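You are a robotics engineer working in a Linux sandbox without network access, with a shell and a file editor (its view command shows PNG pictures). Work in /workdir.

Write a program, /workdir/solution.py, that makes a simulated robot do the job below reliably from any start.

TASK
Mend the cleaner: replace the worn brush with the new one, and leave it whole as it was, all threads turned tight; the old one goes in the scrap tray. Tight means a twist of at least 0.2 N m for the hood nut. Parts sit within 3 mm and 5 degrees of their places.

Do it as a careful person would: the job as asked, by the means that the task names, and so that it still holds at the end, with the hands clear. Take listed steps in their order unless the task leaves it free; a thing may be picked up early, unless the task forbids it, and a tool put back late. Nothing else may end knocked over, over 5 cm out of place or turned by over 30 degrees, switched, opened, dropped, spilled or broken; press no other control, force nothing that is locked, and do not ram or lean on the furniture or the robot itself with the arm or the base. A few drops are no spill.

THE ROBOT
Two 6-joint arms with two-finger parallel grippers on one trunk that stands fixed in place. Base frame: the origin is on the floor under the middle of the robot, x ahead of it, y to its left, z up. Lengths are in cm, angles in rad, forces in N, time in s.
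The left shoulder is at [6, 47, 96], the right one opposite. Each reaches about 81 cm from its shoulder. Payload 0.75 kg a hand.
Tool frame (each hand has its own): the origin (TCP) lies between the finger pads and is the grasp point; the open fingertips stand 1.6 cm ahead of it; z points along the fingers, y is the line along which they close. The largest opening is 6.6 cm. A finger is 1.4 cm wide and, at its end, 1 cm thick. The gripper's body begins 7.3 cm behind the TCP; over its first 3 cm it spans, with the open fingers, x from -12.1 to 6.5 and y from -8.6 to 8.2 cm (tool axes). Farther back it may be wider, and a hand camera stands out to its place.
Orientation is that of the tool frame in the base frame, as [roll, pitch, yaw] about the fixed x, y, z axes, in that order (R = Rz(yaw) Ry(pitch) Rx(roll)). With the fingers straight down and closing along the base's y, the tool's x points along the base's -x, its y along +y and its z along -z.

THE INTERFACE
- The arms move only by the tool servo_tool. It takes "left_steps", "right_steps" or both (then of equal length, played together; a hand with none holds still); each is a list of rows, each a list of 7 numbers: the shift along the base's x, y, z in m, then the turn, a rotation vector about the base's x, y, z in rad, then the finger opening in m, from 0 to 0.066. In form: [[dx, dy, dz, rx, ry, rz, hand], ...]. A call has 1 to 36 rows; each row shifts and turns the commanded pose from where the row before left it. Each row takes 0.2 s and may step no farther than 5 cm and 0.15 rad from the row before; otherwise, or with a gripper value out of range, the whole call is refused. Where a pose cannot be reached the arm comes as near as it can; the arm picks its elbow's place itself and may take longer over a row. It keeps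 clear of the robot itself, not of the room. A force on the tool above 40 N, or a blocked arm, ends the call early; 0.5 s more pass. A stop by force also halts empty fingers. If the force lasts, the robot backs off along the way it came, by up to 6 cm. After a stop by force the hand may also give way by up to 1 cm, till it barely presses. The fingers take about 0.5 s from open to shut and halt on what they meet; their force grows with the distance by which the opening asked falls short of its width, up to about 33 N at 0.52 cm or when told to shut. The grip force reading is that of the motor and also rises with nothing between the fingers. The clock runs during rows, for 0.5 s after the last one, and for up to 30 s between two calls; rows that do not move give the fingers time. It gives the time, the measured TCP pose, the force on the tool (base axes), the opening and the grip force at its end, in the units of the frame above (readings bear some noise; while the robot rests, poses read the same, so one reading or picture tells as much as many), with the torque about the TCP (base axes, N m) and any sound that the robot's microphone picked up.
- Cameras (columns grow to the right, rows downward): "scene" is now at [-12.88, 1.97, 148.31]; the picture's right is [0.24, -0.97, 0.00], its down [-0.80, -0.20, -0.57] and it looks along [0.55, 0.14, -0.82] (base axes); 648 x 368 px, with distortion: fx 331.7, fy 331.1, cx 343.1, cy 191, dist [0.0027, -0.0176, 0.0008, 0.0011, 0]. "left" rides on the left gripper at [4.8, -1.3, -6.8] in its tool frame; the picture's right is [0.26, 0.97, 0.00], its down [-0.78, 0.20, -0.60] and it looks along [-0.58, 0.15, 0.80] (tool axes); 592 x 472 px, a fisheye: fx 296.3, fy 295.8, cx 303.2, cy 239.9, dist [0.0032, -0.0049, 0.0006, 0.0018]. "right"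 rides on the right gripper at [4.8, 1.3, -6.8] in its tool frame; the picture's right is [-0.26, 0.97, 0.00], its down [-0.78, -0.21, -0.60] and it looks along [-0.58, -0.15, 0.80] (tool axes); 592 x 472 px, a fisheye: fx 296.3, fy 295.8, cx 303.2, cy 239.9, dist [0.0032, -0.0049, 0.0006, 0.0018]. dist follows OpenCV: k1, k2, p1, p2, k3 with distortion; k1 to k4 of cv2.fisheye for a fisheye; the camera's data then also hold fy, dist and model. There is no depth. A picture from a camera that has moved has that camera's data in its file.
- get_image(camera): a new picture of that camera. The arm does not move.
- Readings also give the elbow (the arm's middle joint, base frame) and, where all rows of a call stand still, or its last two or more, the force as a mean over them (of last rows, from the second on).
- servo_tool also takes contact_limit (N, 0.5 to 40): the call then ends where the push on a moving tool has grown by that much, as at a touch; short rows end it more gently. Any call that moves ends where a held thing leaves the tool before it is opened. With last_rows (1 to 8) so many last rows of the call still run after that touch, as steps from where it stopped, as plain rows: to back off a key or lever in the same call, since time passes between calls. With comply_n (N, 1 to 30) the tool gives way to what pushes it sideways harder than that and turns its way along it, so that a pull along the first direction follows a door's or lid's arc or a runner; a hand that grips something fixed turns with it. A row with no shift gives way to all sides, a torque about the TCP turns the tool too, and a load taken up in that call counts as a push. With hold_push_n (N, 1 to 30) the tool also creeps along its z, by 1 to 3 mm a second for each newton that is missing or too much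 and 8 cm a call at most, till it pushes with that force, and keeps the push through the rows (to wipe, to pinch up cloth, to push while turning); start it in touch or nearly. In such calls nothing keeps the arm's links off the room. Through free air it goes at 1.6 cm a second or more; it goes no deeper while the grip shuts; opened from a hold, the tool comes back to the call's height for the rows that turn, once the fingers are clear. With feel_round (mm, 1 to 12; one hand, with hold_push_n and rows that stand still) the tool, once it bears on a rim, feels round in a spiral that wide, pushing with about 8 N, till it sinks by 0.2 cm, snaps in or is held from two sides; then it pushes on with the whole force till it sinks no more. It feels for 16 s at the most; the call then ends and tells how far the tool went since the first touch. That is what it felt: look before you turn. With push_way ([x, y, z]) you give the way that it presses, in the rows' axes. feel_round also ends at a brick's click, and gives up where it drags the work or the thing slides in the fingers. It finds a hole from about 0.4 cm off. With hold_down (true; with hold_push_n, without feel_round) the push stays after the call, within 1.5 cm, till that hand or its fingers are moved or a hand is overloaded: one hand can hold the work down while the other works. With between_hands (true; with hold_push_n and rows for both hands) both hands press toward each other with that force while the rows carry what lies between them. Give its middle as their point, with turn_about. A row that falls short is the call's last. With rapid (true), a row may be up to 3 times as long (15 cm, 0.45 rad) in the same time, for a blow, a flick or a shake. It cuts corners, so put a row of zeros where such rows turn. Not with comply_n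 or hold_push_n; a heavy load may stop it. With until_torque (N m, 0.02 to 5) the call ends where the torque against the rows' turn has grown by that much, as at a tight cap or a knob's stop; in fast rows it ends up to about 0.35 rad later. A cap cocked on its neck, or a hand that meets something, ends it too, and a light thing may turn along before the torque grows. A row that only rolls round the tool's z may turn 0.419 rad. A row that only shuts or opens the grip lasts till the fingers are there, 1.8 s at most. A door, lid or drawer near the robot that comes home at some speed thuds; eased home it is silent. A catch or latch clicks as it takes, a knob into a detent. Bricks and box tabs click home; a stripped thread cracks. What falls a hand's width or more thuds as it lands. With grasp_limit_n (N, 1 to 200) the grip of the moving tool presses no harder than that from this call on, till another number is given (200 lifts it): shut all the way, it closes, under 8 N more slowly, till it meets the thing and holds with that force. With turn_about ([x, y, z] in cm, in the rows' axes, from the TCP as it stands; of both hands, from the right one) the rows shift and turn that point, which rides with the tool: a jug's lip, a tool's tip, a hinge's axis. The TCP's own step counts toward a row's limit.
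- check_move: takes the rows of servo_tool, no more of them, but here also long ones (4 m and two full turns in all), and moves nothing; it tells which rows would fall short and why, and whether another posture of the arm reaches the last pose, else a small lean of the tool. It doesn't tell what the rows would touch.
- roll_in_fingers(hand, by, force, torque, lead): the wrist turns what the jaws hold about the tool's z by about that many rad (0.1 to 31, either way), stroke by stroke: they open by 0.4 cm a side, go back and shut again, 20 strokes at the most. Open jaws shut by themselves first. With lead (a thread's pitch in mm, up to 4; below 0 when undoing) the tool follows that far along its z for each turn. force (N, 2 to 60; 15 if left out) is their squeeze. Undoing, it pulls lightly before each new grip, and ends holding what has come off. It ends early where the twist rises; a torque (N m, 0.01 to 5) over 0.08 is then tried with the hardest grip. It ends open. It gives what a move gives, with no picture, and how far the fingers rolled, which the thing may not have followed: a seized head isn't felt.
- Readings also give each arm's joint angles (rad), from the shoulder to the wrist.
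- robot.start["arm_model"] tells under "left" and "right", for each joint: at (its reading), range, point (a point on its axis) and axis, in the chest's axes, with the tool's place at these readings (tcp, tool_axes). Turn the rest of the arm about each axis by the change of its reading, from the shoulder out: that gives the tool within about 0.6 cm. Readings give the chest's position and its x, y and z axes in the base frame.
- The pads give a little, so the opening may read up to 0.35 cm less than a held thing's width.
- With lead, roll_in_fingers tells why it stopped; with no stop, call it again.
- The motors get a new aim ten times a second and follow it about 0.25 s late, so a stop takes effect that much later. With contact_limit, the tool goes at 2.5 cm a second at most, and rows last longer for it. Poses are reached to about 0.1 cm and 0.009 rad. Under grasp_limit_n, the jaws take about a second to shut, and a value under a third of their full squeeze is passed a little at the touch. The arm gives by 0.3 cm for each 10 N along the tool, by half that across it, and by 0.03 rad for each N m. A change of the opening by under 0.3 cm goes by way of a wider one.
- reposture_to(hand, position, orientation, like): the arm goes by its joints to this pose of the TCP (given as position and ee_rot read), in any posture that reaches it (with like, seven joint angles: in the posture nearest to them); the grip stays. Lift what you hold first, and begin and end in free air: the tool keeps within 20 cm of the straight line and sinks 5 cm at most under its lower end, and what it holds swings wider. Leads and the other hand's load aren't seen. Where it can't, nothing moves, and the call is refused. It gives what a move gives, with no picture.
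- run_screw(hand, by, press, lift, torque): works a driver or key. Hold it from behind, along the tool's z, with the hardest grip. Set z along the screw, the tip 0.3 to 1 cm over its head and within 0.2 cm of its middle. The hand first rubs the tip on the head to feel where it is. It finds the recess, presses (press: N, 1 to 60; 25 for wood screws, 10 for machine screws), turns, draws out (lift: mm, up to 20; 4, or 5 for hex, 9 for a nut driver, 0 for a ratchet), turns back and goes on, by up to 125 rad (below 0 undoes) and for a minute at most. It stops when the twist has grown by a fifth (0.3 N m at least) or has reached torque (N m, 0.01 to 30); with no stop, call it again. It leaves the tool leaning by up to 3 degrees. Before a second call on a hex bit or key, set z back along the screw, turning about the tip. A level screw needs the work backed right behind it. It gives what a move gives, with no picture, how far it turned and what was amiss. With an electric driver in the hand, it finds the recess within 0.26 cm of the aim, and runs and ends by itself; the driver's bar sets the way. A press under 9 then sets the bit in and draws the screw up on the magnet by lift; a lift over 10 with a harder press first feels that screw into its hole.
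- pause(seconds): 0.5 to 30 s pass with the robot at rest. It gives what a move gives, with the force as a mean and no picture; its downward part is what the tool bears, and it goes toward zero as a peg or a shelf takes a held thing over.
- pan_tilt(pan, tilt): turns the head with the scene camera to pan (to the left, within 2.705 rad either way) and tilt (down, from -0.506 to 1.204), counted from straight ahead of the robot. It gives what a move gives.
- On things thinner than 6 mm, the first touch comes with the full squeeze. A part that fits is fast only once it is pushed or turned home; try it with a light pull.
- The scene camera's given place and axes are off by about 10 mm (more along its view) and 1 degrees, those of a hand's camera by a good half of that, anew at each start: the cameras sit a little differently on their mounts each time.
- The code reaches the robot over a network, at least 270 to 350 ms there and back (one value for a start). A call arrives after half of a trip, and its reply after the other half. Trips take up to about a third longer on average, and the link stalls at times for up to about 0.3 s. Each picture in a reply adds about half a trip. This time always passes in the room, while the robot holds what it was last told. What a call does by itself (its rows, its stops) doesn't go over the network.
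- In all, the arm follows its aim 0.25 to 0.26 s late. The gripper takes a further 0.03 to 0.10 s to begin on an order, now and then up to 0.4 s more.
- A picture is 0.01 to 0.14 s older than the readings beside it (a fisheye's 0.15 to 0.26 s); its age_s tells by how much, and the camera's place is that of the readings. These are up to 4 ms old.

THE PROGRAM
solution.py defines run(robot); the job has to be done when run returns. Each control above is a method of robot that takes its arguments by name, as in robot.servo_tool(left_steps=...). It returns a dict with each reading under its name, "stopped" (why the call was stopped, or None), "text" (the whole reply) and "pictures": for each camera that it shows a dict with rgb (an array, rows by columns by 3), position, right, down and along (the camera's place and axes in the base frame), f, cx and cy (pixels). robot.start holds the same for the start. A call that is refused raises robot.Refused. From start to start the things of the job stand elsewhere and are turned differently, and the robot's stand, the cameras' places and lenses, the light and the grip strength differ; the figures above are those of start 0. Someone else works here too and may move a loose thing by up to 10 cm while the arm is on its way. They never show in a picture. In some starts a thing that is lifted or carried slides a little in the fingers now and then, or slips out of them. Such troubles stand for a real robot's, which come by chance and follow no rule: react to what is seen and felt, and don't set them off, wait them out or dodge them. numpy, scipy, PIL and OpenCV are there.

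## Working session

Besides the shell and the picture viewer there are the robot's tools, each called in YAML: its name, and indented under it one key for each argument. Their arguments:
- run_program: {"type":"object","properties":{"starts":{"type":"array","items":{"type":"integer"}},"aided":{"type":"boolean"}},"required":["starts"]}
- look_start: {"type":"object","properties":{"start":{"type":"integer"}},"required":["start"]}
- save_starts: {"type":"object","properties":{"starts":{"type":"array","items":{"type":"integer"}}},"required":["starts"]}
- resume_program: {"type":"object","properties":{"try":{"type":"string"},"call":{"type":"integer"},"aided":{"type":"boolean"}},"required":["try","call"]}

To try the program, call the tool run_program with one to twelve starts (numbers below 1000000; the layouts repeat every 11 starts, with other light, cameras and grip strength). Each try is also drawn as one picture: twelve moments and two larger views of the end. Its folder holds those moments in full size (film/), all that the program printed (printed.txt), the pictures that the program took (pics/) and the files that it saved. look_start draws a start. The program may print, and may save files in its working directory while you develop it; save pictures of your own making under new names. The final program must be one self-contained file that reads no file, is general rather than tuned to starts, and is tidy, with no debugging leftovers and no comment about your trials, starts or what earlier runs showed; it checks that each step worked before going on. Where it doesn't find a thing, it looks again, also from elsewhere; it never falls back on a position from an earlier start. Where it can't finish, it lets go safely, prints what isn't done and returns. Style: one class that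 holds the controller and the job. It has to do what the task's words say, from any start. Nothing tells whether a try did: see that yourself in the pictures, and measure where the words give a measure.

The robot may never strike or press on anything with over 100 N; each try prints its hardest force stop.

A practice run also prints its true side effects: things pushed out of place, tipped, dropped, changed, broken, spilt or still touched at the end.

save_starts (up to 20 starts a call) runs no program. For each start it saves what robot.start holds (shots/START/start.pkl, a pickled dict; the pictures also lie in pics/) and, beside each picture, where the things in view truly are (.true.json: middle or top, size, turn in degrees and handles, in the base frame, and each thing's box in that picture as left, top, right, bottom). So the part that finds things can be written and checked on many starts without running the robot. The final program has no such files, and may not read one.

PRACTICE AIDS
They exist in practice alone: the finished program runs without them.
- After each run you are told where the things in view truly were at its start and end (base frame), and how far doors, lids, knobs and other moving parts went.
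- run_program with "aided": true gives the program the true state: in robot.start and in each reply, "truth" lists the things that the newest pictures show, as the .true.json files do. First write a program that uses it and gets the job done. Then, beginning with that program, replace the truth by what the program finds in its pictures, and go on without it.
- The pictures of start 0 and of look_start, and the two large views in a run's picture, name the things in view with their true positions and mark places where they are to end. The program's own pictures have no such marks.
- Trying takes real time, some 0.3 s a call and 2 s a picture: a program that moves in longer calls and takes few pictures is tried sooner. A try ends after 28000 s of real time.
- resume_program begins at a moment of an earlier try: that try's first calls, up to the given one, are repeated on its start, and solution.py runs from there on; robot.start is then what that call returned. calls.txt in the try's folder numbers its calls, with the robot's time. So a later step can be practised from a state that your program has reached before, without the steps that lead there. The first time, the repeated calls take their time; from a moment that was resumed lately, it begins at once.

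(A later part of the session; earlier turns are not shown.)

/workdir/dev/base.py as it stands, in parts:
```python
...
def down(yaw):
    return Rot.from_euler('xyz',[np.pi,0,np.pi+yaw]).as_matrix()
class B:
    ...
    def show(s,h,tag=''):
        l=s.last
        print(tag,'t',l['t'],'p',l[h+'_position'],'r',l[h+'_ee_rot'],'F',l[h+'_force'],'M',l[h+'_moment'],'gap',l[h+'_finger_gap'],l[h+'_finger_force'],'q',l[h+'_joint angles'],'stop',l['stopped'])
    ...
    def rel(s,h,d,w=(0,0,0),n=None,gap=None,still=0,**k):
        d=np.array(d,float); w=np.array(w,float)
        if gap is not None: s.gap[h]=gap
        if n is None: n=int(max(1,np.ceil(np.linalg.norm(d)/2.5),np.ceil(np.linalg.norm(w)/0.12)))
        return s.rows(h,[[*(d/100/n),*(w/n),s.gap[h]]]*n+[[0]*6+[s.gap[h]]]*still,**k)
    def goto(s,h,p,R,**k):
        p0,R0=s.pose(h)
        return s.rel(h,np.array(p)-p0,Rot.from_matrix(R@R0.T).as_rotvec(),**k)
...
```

run_program:
  starts: [0]
  aided: true

```text
start 0: the program ran to its end; ended at 24 s after 19 calls; force stops 0; side effects: none; picture: runs/003_start0/film.png
truly, at the start (base frame, cm): new brush middle [52.4, 38.8, 76.3], turned 24.0 degrees; brush hood middle [52.0, 18.7, 81.3], turned -135.0 degrees; splash guard middle [52.0, 18.7, 84.8], turned -135.0 degrees; hood nut middle [55.9, 22.7, 85.9], turned -135.0 degrees; hood nut middle [48.0, 14.8, 85.9], turned -135.0 degrees; scrap top [34.3, 11.0, 74.4], turned -135.0 degrees; scrap tray middle [34.3, 11.0, 75.2], turned -135.0 degrees; leaflet middle [69.9, 2.6, 87.3], turned -142.0 degrees
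truly, at the end (base frame, cm): new brush middle [52.4, 38.8, 76.3], turned 24.0 degrees; brush hood middle [52.0, 18.7, 81.3], turned -135.0 degrees; splash guard middle [52.0, 18.7, 84.8], turned -135.0 degrees; hood nut middle [55.9, 22.7, 85.9], turned -135.0 degrees; hood nut middle [48.0, 14.8, 85.9], turned -135.0 degrees; scrap top [34.3, 11.0, 74.4], turned -135.0 degrees; leaflet middle [69.9, 2.6, 87.3], turned -142.0 degrees; scrap tray middle [34.3, 11.0, 75.2], turned -135.0 degrees
ent', 'right_finger_gap', 'right_finger_force', 'right_joint angles', 'right_elbow', "right joints allow a turn about the tool's z of", 'chest position', 'chest axes', 'head pan, tilt', 'truth', 'pictures']) dict_keys([])
 t 2.9 p [25.08, -24.68, 108.59] r [3.133, 0.001, -3.136] F [5.3, 6.9, 4.2] M [0.15, -0.25, -0.02] gap 6.63 0.1 q [0.862, -0.218, 0.0, 1.723, 0.003, 1.632, 0.857] stop None
still t 5.0 p [33.39, 25.02, 110.66] r [3.135, -0.01, 3.139] F [-3.7, 3.1, -5.2] M [-0.14, -0.26, 0.04] gap 6.61 0.1 q [0.675, -0.005, 0.0, 1.417, 0.0, 1.744, 0.672] stop None
still t 6.2 p [33.47, 25.02, 110.88] r [3.135, -0.01, 3.139] F [-3.9, 3.4, -5.6] M [-0.14, -0.27, 0.02] gap 6.61 0.0 q [0.675, -0.005, 0.0, 1.415, 0.0, 1.744, 0.672] stop None
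still t 7.4 p [33.48, 25.01, 110.89] r [3.135, -0.008, 3.139] F [-3.9, 2.4, -5.6] M [-0.12, -0.29, 0.01] gap 6.61 0.1 q [0.675, -0.005, 0.0, 1.415, 0.0, 1.745, 0.672] stop None
x+2 t 8.4 p [35.45, 25.17, 111.09] r [3.137, -0.005, 3.141] F [-6.8, 5.8, -5.1] M [-0.14, -0.31, 0.05] gap 6.61 0.0 q [0.639, 0.044, 0.0, 1.351, 0.0, 1.756, 0.637] stop None
x-2 t 9.4 p [33.84, 24.91, 110.71] r [3.127, -0.018, 3.136] F [8.4, -6.4, 6.1] M [0.14, 0.25, -0.05] gap 6.61 0.1 q [0.672, 0.014, 0.0, 1.396, 0.0, 1.756, 0.665] stop None
z-2 t 10.3 p [33.57, 24.92, 108.69] r [3.124, -0.019, 3.136] F [8.7, -7.1, 4.7] M [0.06, 0.28, 0.01] gap 6.61 0.1 q [0.674, 0.002, 0.0, 1.482, 0.0, 1.684, 0.667] stop None
z+2 t 11.3 p [33.55, 25.02, 110.48] r [3.127, -0.016, 3.138] F [-0.8, 1.3, -5.9] M [-0.23, -0.19, -0.04] gap 6.61 0.0 q [0.674, 0.002, 0.0, 1.422, 0.0, 1.74, 0.667] stop None
leaf t 14.4 p [54.48, 21.84, 97.27] r [-3.116, 0.493, 2.239] F [-9.5, 4.2, -0.2] M [0.21, 0.23, -0.06] gap 6.61 0.1 q [0.386, 0.4, 0.0, 1.386, 0.316, 0.956, -0.653] stop None
leaf t 16.8 p [54.46, 7.9, 95.34] r [3.138, 0.504, 2.232] F [-12.2, 9.1, -2.0] M [-0.22, -0.2, 0.05] gap 6.61 0.1 q [0.639, 0.66, 0.0, 1.019, 0.152, 0.981, -0.323] stop None
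leaf t 19.4 p [65.76, 17.14, 95.25] r [3.14, 0.504, 2.235] F [-6.0, 2.2, 1.1] M [-0.02, -0.25, 0.05] gap 6.61 0.1 q [0.394, 1.07, 0.0, 0.248, 0.241, 1.382, -0.503] stop None
leaf t 20.8 p [65.72, 17.14, 95.23] r [-3.141, 0.503, 2.235] F [-4.4, 2.1, 0.9] M [-0.04, -0.34, 0.1] gap 6.61 0.1 q [0.394, 1.075, 0.0, 0.237, 0.241, 1.389, -0.503] stop None
leaf t 23.4 p [57.84, 6.46, 100.48] r [-3.141, 0.505, 2.231] F [-6.8, 4.8, -0.7] M [-0.25, -0.18, -0.05] gap 6.61 0.0 q [0.623, 0.97, 0.0, 0.264, 0.138, 1.422, -0.276] stop None
taken
```

```bash
cd /workdir; ls -R runs/003_start0 | head -60; head -c 6000 runs/003_start0/printed.txt; cat runs/003_start0/calls.txt | cut -c1-200
```

```text
runs/003_start0:
calls.txt
film
film.png
pics
printed.txt
solution.py

runs/003_start0/film:
00_0s.png
01_5s.png
02_5s.png
03_10s.png
04_10s.png
05_17s.png
06_17s.png
07_24s.png
08_24s.png
09_24s.png
10_24s.png
11_24s.png

runs/003_start0/pics:
000_left.json
000_left.png
000_right.json
000_right.png
000_scene.json
000_scene.png
012_left.json
012_left.png
015_left.json
015_left.png
017_left.json
017_left.png
019_left.json
019_left.png
022_left.json
022_left.png
023_scene.json
023_scene.png
/workdir/runs/003_start0 ['.link', 'solution.py', 'printed.txt', 'pics']
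dict_keys(['stopped', 'text', 't', 'left_position', 'left_ee_rot', 'left_force', 'left_moment', 'left_finger_gap', 'left_finger_force', 'left_joint angles', 'left_elbow', 'right_position', 'right_ee_rot', 'right_force', 'right_moment', 'right_finger_gap', 'right_finger_force', 'right_joint angles', 'right_elbow', 'chest position', 'chest axes', 'head pan, tilt', 'truth', 'pictures', 'arm_model'])
{'left': {'at': [0.67492, -0.00419, 0.0, 1.42925, -0.00157, 1.72997, 0.67178], 'range': [[-3.05433, 3.05433], [-1.81514, 1.22173], [0.0, 0.0], [0.03491, 3.10669], [-3.05433, 3.05433], [-1.8326, 2.19911], [-3.05433, 3.05433]], 'point': [[6.0, 47.0, -4.8], [6.0, 47.0, 0.0], [6.0, 47.0, 0.0], [10.55, 43.36, 30.03], [26.0, 30.99, 32.93], [33.72, 24.81, 34.38], [33.62, 24.91, 23.91]], 'axis': [[0.0, 0.0, -1.0], [0.6249, 0.7807, 0.0], [0.0, 0.0, 0.0], [0.6249, 0.7807, 0.0], [-0.7724, 0.6183, -0.1453], [0.6247, 0.7808, 0.0015], [0.0095, -0.0096, 0.9999]], 'slides': [False, False, False, False, False, False, False], 'tcp': [33.54, 25.0, 14.41], 'tool_axes': [[-1.0, 0.0021, 0.0087], [0.0022, 1.0, 0.0095], [-0.0087, 0.0096, -0.9999]]}, 'right': {'at': [1.12661, 0.71349, 0.0, 0.64001, 0.00175, 1.80694, 1.12172], 'range': [[-3.05433, 3.05433], [-1.81514, 1.22173], [0.0, 0.0], [0.03491, 3.10669], [-3.05433, 3.05433], [-1.8326, 2.19911], [-3.05433, 3.05433]], 'point': [[6.0, -47.0, -4.81], [6.0, -47.0, 0.0], [6.0, -47.0, 0.0], [16.37, -25.21, 18.79], [24.77, -7.57, 23.1], [28.96, 1.24, 25.26], [28.86, 1.07, 14.78]], 'axis': [[0.0, 0.0, 1.0], [-0.9029, 0.4298, 0.0], [0.0, 0.0, 0.0], [-0.9029, 0.4298, 0.0], [0.4197, 0.8817, 0.2156], [-0.9031, 0.4294, 0.0017], [-0.0097, -0.0163, -0.9998]], 'slides': [False, False, False, False, False, False, False], 'tcp': [28.78, 0.92, 5.28], 'tool_axes': [[-1.0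, -0.0044, 0.0089], [-0.0046, 0.9999, -0.0162], [-0.0089, -0.0163, -0.9998]]}}
[{'name': 'new brush', 'centre': [52.4, 38.8, 76.3], 'size': [3.0, 3.0, 4.6], 'yaw': 24.0, 'tilt': 0, 'foot_top_z': [74.0, 78.6]}, {'name': 'brush hood', 'centre': [52.0, 18.7, 81.3], 'size': [14.6, 5.2, 6.1], 'yaw': -135.0, 'tilt': 0, 'foot_top_z': [78.3, 84.4]}, {'name': 'splash guard', 'centre': [52.0, 18.7, 84.8], 'size': [13.4, 3.2, 0.8], 'yaw': -135.0, 'tilt': 0, 'foot_top_z': [84.4, 85.2]}, {'name': 'hood nut', 'centre': [55.9, 22.7, 85.9], 'size': [2.5, 2.5, 1.4], 'yaw': -135.0, 'tilt': 0, 'foot_top_z': [85.2, 86.6]}, {'name': 'hood nut', 'centre': [48.0, 14.8, 85.9], 'size': [2.5, 2.5, 1.4], 'yaw': -135.0, 'tilt': 0, 'foot_top_z': [85.2, 86.6]}, {'name': 'scrap', 'top': [34.3, 11.0, 74.4], 'size': [8.4, 8.4], 'yaw': -135.0}, {'name': 'scrap tray', 'centre': [34.3, 11.0, 75.2], 'size': [9.0, 9.0, 2.5], 'yaw': -135.0, 'tilt': 0, 'foot_top_z': [74.0, 76.5]}, {'name': 'leaflet', 'centre': [69.9, 2.6, 87.3], 'size': [42.0, 19.3, 26.5], 'yaw': -142.0, 'tilt': 0, 'foot_top_z': [74.0, 100.5]}]
['Refused', 'start']
 t 0.0 p [33.58, 25.06, 110.4] r [3.135, -0.008, 3.139] F [-0.1, -0.1, -0.1] M [0.0, 0.05, 0.0] gap 6.61 0.1 q [0.675, -0.003, 0.0, 1.429, -0.002, 1.73, 0.672] stop None
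t: 2.9
left_position: [33.57, 25.05, 110.41]
left_ee_rot: [3.135, -0.008, 3.139]
left_force: [0.5, -1.0, -0.3]
left_moment: [0.12, 0.01, 0.07]
left_finger_gap: 6.61
left_finger_force: 0.2
left_joint angles: [0.675, -0.005, 0.0, 1.429, 0.0, 1.73, 0.672]
left_elbow: [10.41, 43.31, 125.83]
right_position: [25.08, -24.68, 108.59]
right_ee_rot: [3.133, 0.001, -3.136]
right_force: [5.3, 6.9, 4.2]
right_moment: [0.15, -0.25, -0.02]
right_finger_gap: 6.63
right_finger_force: 0.1
right_joint angles: [0.862, -0.218, 0.0, 1.723, 0.003, 1.632, 0.857]
right_elbow: [5.63, -47.63, 126.5]
right joints allow a turn about the tool's z of: [2.094, -3.84]
chest position: [-0.01, -0.01, 96.07]
chest axes: [[1.0, 0.0, 0.0], [0.0, 1.0, 0.0], [0.0, 0.0, 1.0]]
head pan, tilt: [0.246, 0.962]
dict_keys(['stopped', 'text', 't', 'left_position', 'left_ee_rot', 'left_force', 'left_moment', 'left_finger_gap', 'left_finger_force', 'left_joint angles', 'left_elbow', 'right_position', 'right_ee_rot', 'right_force', 'right_moment', 'right_finger_gap', 'right_finger_force', 'right_joint angles', 'right_elbow', "right joints allow a turn about the tool's z of", 'chest position', 'chest axes', 'head pan, tilt', 'truth', 'pictures']) dict_keys([])
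 t 2.9 p [25.08, -24.68, 108.59] r [3.133, 0.001, -3.136] F [5.3, 6.9, 4.2] M [0.15, -0.25, -0.02] gap 6.63 0.1 q [0.862, -0.218, 0.0, 1.723, 0.003, 1.632, 0.857] stop None
still t 5.0 p [33.39, 25.02, 110.66] r [3.135, -0.01, 3.139] F [-3.7, 3.1, -5.2] M [-0.14, -0.26, 0.04] gap 6.61 0.1 q [0.675, -0.005, 0.0, 1.417, 0.0, 1.744, 0.672] stop None
still t 6.2 p [33.47, 25.02, 110.88] r [3.135, -0.01, 3.139] F [-3.9, 3.4, -5.6] M [-0.14, -0.27, 0.02] gap 6.61 0.0 q [0.675, -0.005, 0.0, 1.415, 0.0, 1.744, 0.672] stop None
still t 7.4 p [33.48, 25.01, 110.89] r [3.135, -0.008, 3.139] F [-3.9, 2.4, -5.6] M [-0.12, -0.29, 0.01] gap 6.61 0.1 q [0.675, -0.005, 0.0, 1.415, 0.0, 1.745, 0.672] stop None
x+2 t 8.4 p [35.45, 25.17, 111.09] r [3.137, -0.005, 3.141] F [-6.8, 5.8, -5.1] M [-0.14, -0.31, 0.05] gap 6.61 0.0 q [0.639, 0.044, 0.0, 1.351, 0.0, 1.756, 0.637] stop None
x-2 t 9.4 p [33.84, 24.91, 110.71] r [3.127, -0.018, 3.136] F [8.4, -6.4, 6.1] M [0.14, 0.25, -0.05] gap 6.61 0.1 q [0.672, 0.014, 0.0, 1.396, 0.0, 1.756, 0.665] stop None
z-2 t 10.3 p [33.57, 24.92, 108.69] r [3.124, -0.019, 3.136] F [8.7, -7.1, 4.7] M [0.06, 0.28, 0.01] gap 6.61 0.1 q [0.674, 0.002, 0.0, 1.482, 0.0, 1.684, 0.667] stop None
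z+2 t 11.3 p [33.55, 25.02, 110.48] r [3.127, -0.016, 3.138] F [-0.8, 1.3, -5.9] M [-0.23, -0.19, -0.04] gap 6.61 0.0 q [0.674, 0.002, 0.0, 1.422, 0.0, 1.74, 0.667] stop None
leaf t 14.4 p [54.48, 21.84, 97.27] r [-3.116, 0.493, 2.239] F [-9.5, 4.2, -0.2] M [0.21, 0.23, -0.06] gap 6.61 0.1 q [0.386, 0.4, 0.0, 1.386, 0.316, 0.956, -0.653] stop None
leaf t 16.8 p [54.46, 7.9, 95.34] r [3.138, 0.1 2.9 s servo_tool
2 5.0 s servo_tool
3 6.2 s servo_tool
4 7.4 s servo_tool
5 8.4 s servo_tool
6 9.4 s servo_tool
7 10.3 s servo_tool
8 11.3 s servo_tool
9 14.4 s servo_tool
10 14.7 s get_image
11 16.8 s servo_tool
12 17.1 s get_image
13 19.4 s servo_tool
14 19.7 s get_image
15 20.8 s servo_tool
16 21.1 s get_image
17 23.4 s servo_tool
18 23.7 s get_image
19 24.1 s get_image
```

View /workdir/runs/003_start0/film.png

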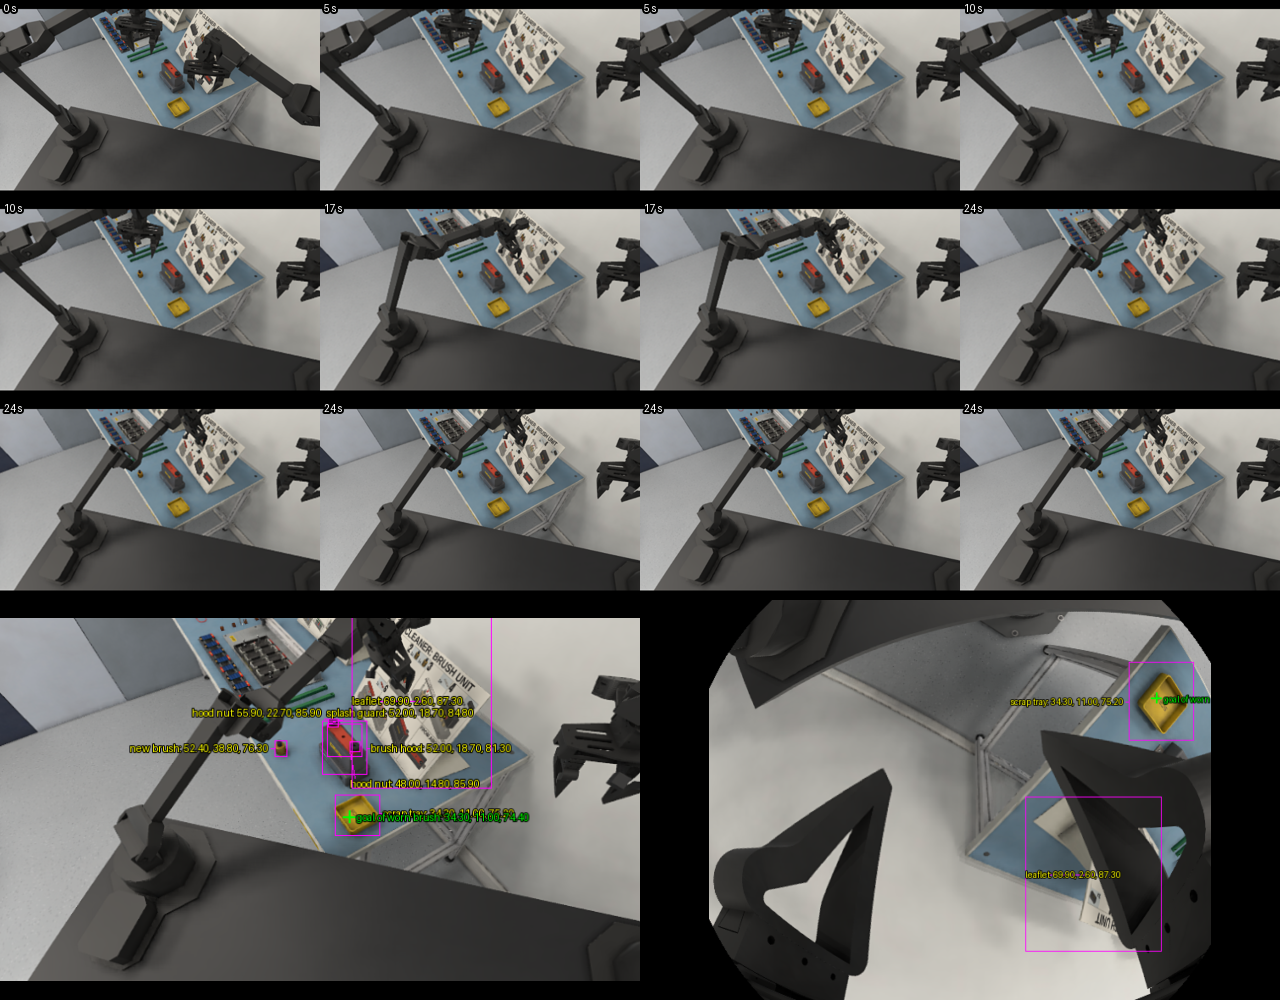

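```bash
cd /workdir; cat > dev/mont.py <<'EOF'
import sys
from PIL import Image, ImageDraw
# mont.py out cols scale rot files...
out,cols,sc,rot=sys.argv[1],int(sys.argv[2]),float(sys.argv[3]),int(sys.argv[4])
ims=[]
for f in sys.argv[5:]:
    crop=None
    if ':' in f: f,c=f.split(':'); crop=tuple(map(int,c.split(',')))
    im=Image.open(f).convert('RGB')
    if crop: im=im.crop(crop)
    im=im.resize((int(im.width*sc),int(im.height*sc)),Image.LANCZOS).rotate(rot,expand=True)
    ImageDraw.Draw(im).text((3,3),f.split('/')[-1],fill=(255,255,0))
    ims.append(im)
W=max(i.width for i in ims);H=max(i.height for i in ims)
m=Image.new('RGB',(W*cols,H*((len(ims)+cols-1)//cols)))
for k,i in enumerate(ims): m.paste(i,((k%cols)*W,(k//cols)*H))
m.save(out)
EOF
python3 dev/mont.py pics/a.png 2 1.6 180 runs/003_start0/pics/{012,015,017,022}_left.png
```

```text
(no output)
```

View /workdir/pics/a.png

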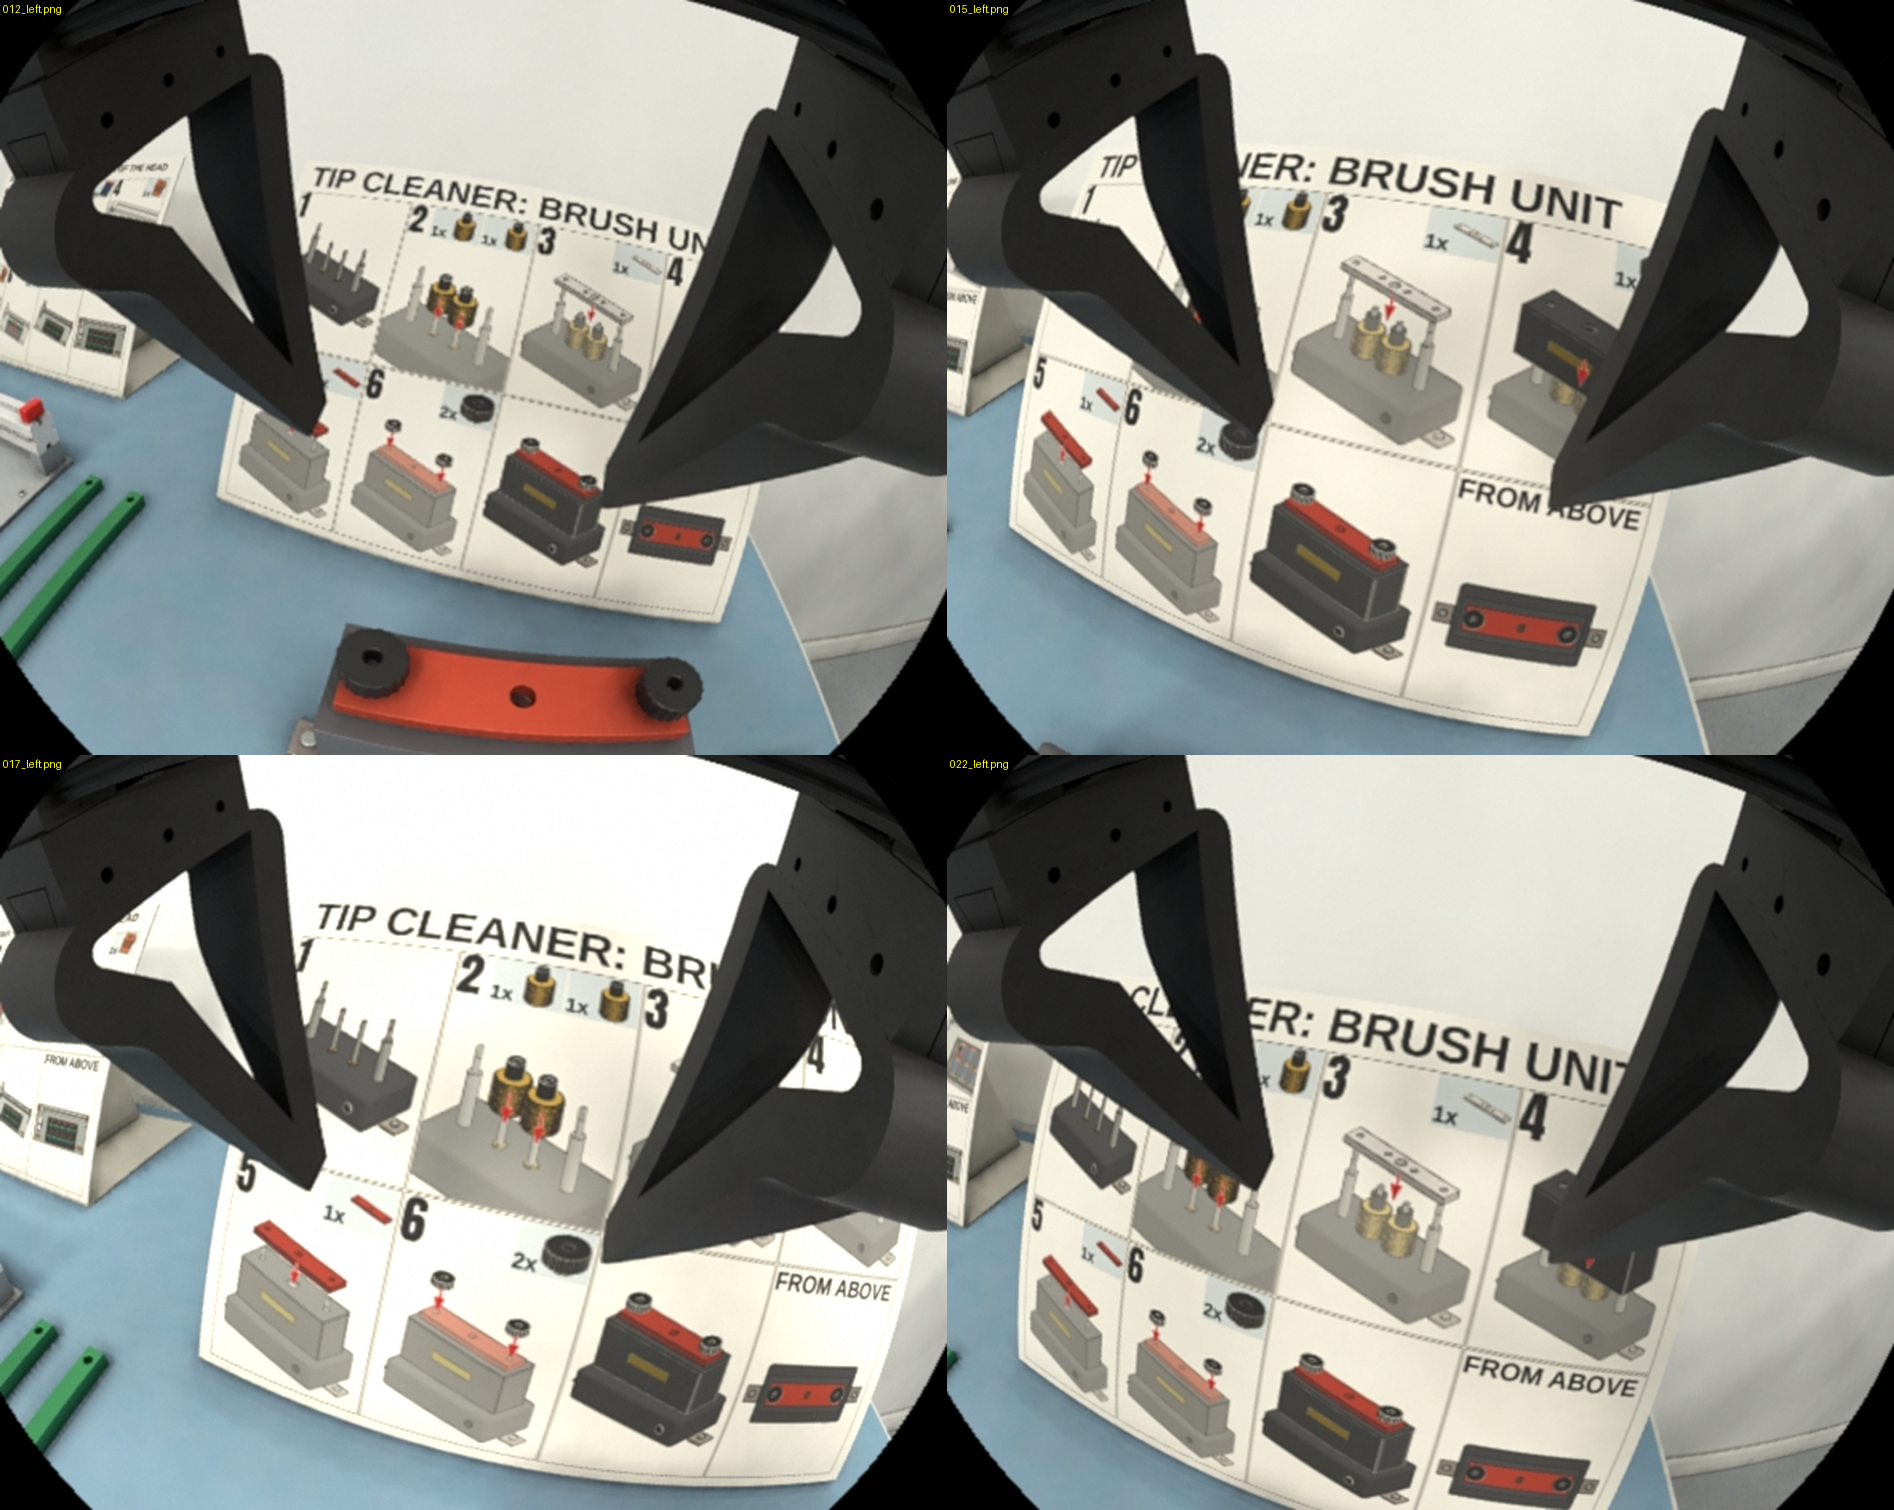

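```bash
cd /workdir; cat >> dev/base.py <<'EOF'
    def snap(s,cam,tag=''):
        r=s.r.get_image(camera=cam)
        s.n+=1
        d=dict(r); d['tag']=tag
        pickle.dump(d,open(f'snap{s.n:03d}_{tag}.pkl','wb'))
        from PIL import Image
        Image.fromarray(r['pictures'][cam]['rgb']).save(f'snap{s.n:03d}_{tag}.png')
        return r
EOF
cat > solution.py <<'EOF'
import sys, os
sys.path.insert(0,'/workdir/dev')
from base import *
def run(robot):
    b=B(robot)
    T={t['name']:t for t in robot.start['truth']}
    C=np.array(T['splash guard']['centre']); 
    u=np.array([1,1,0])/2**.5; v=np.array([-1,1,0])/2**.5
    b.goto('right',[25,-25,108],down(0))
    for g in [0.066,0.04,0.02,0.0]:
        b.rel('left',[0,0,0],n=4,gap=g); b.show('left'); b.snap('left','gap')
    b.gap['left']=0.066
    for yaw,du,dv,dz in [(45,0,0,14),(45,0,0,8),(45,-5.6,0,8),(45,-5.6,0,5),(45,5.6,0,5),(0,0,0,8),(-45,0,3,8),(-45,0,8,4),(-90,0,3,8),(-135,0,0,8),(90,0,0,8),(135,0,0,8)]:
        if yaw==90:
            b.goto('left',C+[0,0,10],down(0))
        b.goto('left',C+u*du+v*dv+[0,0,dz],down(np.radians(yaw)),still=2); b.show('left',str(yaw))
        b.snap('left','view')
EOF
```

```text
(no output)
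```

run_program:
  starts: [0]
  aided: true

```text
start 0: the program ran to its end; ended at 54 s after 34 calls; force stops 0; side effects: none; picture: runs/004_start0/film.png
truly, at the start (base frame, cm): new brush middle [52.4, 38.8, 76.3], turned 24.0 degrees; brush hood middle [52.0, 18.7, 81.3], turned -135.0 degrees; splash guard middle [52.0, 18.7, 84.8], turned -135.0 degrees; hood nut middle [55.9, 22.7, 85.9], turned -135.0 degrees; hood nut middle [48.0, 14.8, 85.9], turned -135.0 degrees; scrap top [34.3, 11.0, 74.4], turned -135.0 degrees; scrap tray middle [34.3, 11.0, 75.2], turned -135.0 degrees; leaflet middle [69.9, 2.6, 87.3], turned -142.0 degrees
truly, at the end (base frame, cm): new brush middle [52.4, 38.8, 76.3], turned 24.0 degrees; bearing bridge middle [52.0, 18.7, 83.7], turned -135.0 degrees; brush hood middle [52.0, 18.7, 81.3], turned -135.0 degrees; splash guard middle [52.0, 18.7, 84.8], turned -135.0 degrees; hood nut middle [55.9, 22.7, 85.9], turned -135.0 degrees; hood nut middle [48.0, 14.8, 85.9], turned -135.0 degrees; scrap top [34.3, 11.0, 74.4], turned -135.0 degrees; leaflet middle [69.9, 2.6, 87.3], turned -142.0 degrees; scrap tray middle [34.3, 11.0, 75.2], turned -135.0 degrees; hold-down bar middle [73.2, 40.0, 74.6], turned -46.0 degrees; hold-down bar middle [76.7, 43.5, 74.6], turned -45.0 degrees
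1, -0.03] gap 3.99 0.1 q [0.675, -0.003, 0.0, 1.41, 0.0, 1.752, 0.672] stop None
 t 10.2 p [33.41, 25.11, 110.99] r [3.132, -0.014, 3.14] F [-5.3, 3.9, -3.6] M [0.05, -0.07, 0.04] gap 2.02 0.1 q [0.675, -0.003, 0.0, 1.41, 0.0, 1.752, 0.672] stop None
 t 12.6 p [33.44, 25.12, 111.01] r [3.133, -0.014, 3.14] F [-1.4, 1.7, -2.4] M [0.12, -0.03, 0.07] gap 0.0 25.8 q [0.674, -0.003, 0.0, 1.408, 0.0, 1.752, 0.67] stop None
45 t 16.3 p [51.88, 18.64, 98.47] r [3.132, 0.014, -2.367] F [-14.5, 10.3, -4.4] M [-0.16, -0.11, 0.0] gap 6.6 0.1 q [0.56, 0.723, 0.0, 0.717, -0.016, 1.709, 1.333] stop None
45 t 18.8 p [51.74, 18.7, 92.06] r [3.125, -0.002, -2.35] F [13.4, -8.5, 0.8] M [0.26, 0.24, -0.03] gap 6.6 0.0 q [0.553, 0.726, 0.0, 0.929, 0.0, 1.503, 1.344] stop None
45 t 21.1 p [48.38, 14.86, 92.51] r [3.136, -0.001, -2.353] F [15.7, -11.3, 0.1] M [0.21, 0.18, -0.02] gap 6.6 0.1 q [0.649, 0.679, 0.0, 0.998, 0.0, 1.47, 1.436] stop None
45 t 23.3 p [48.21, 14.88, 90.15] r [-3.138, -0.001, -2.354] F [12.5, -9.0, 1.1] M [0.25, 0.21, -0.04] gap 6.6 0.1 q [0.651, 0.677, 0.0, 1.08, 0.0, 1.381, 1.44] stop None
45 t 26.1 p [55.81, 22.64, 90.42] r [-3.119, 0.007, -2.351] F [-15.1, 7.7, -2.3] M [-0.08, -0.33, 0.02] gap 6.6 0.1 q [0.454, 0.764, 0.0, 0.909, 0.002, 1.443, 1.243] stop None
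0 t 29.3 p [51.81, 18.78, 91.36] r [3.133, -0.039, 3.139] F [10.0, -5.8, -2.6] M [0.04, 0.13, 0.0] gap 6.6 0.1 q [0.546, 0.747, 0.0, 0.911, 0.014, 1.522, 0.543] stop None
-45 t 32.5 p [49.97, 20.51, 93.4] r [-3.108, -0.003, 2.357] F [16.7, -10.0, 0.9] M [0.23, 0.22, -0.02] gap 6.6 0.1 q [0.527, 0.6, 0.0, 1.107, 0.031, 1.447, -0.264] stop None
-45 t 34.8 p [46.21, 24.65, 89.19] r [3.14, 0.008, 2.346] F [12.2, -6.6, -1.5] M [0.05, 0.33, 0.04] gap 6.6 0.1 q [0.508, 0.443, 0.0, 1.518, 0.002, 1.175, -0.29] stop None
-90 t 38.0 p [50.13, 20.74, 93.58] r [-3.138, 0.022, 1.579] F [-7.2, 4.1, -0.5] M [-0.12, -0.14, 0.04] gap 6.6 0.1 q [0.527, 0.579, 0.0, 1.134, 0.021, 1.419, -1.037] stop None
-135 t 41.2 p [52.1, 18.6, 92.67] r [-3.132, 0.014, 0.786] F [-14.7, 8.2, -2.8] M [-0.11, -0.32, 0.02] gap 6.6 0.0 q [0.546, 0.723, 0.0, 0.913, 0.012, 1.52, -1.81] stop None
90 t 50.5 p [51.94, 18.62, 92.63] r [3.129, 0.027, -1.574] F [-6.8, 4.3, -2.4] M [-0.09, -0.26, -0.02] gap 6.6 0.1 q [0.557, 0.735, 0.0, 0.892, -0.014, 1.538, 2.124] stop None
135 t 53.7 p [52.08, 18.76, 92.1] r [-3.131, 0.028, -0.784] F [15.8, -9.8, 0.9] M [0.15, 0.3, 0.0] gap 6.6 0.0 q [0.555, 0.735, 0.0, 0.913, -0.016, 1.518, 2.916] stop None
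```

```bash
cd /workdir; python3 dev/mont.py pics/a.png 4 0.85 0 runs/004_start0/snap*.png
```

```text
(no output)
```

View /workdir/pics/a.png

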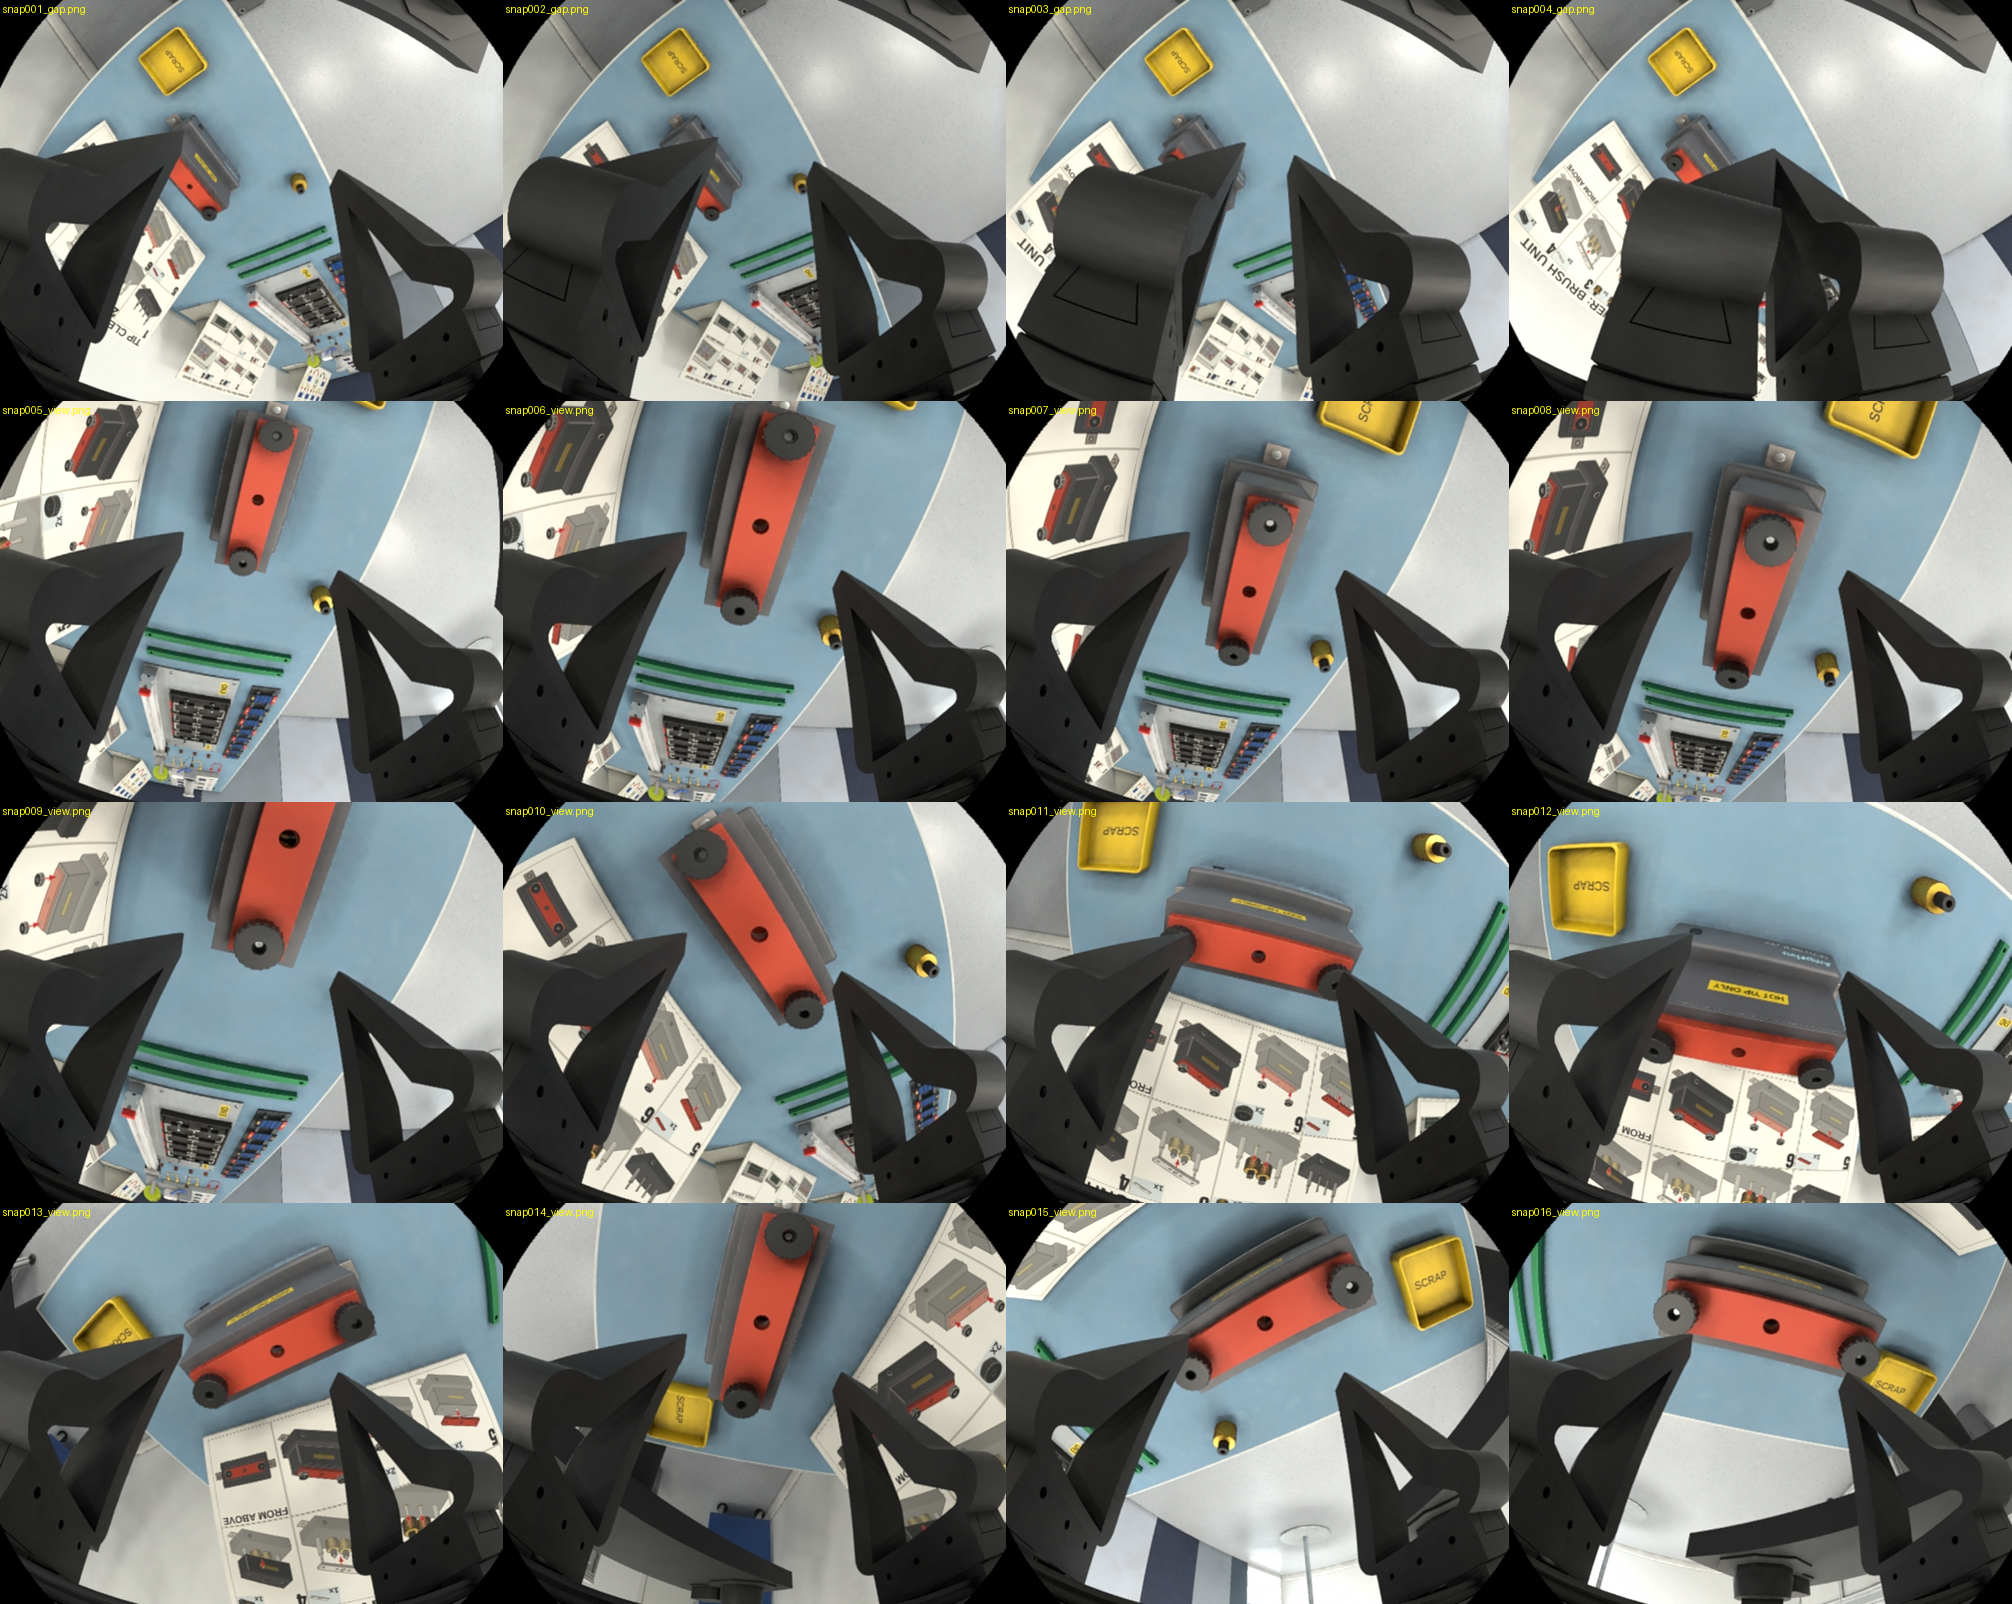

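```bash
cd /workdir; python3 - <<'EOF'
import cv2, numpy as np
out=[]
for f,c in [('001_gap',(120,110,480,330)),('002_gap',(120,110,480,330)),('003_gap',(120,110,480,330)),('008_view',(120,40,480,260))]:
    im=cv2.imread(f'runs/004_start0/snap{f}.png')[c[1]:c[3],c[0]:c[2]]
    im=(255*(im/255.)**0.55).astype(np.uint8)
    out.append(cv2.resize(im,None,fx=2.6,fy=2.6,interpolation=cv2.INTER_CUBIC))
cv2.imwrite('pics/a.png',np.vstack([np.hstack(out[:2]),np.hstack(out[2:])]))
EOF
```

```text
(no output)
```

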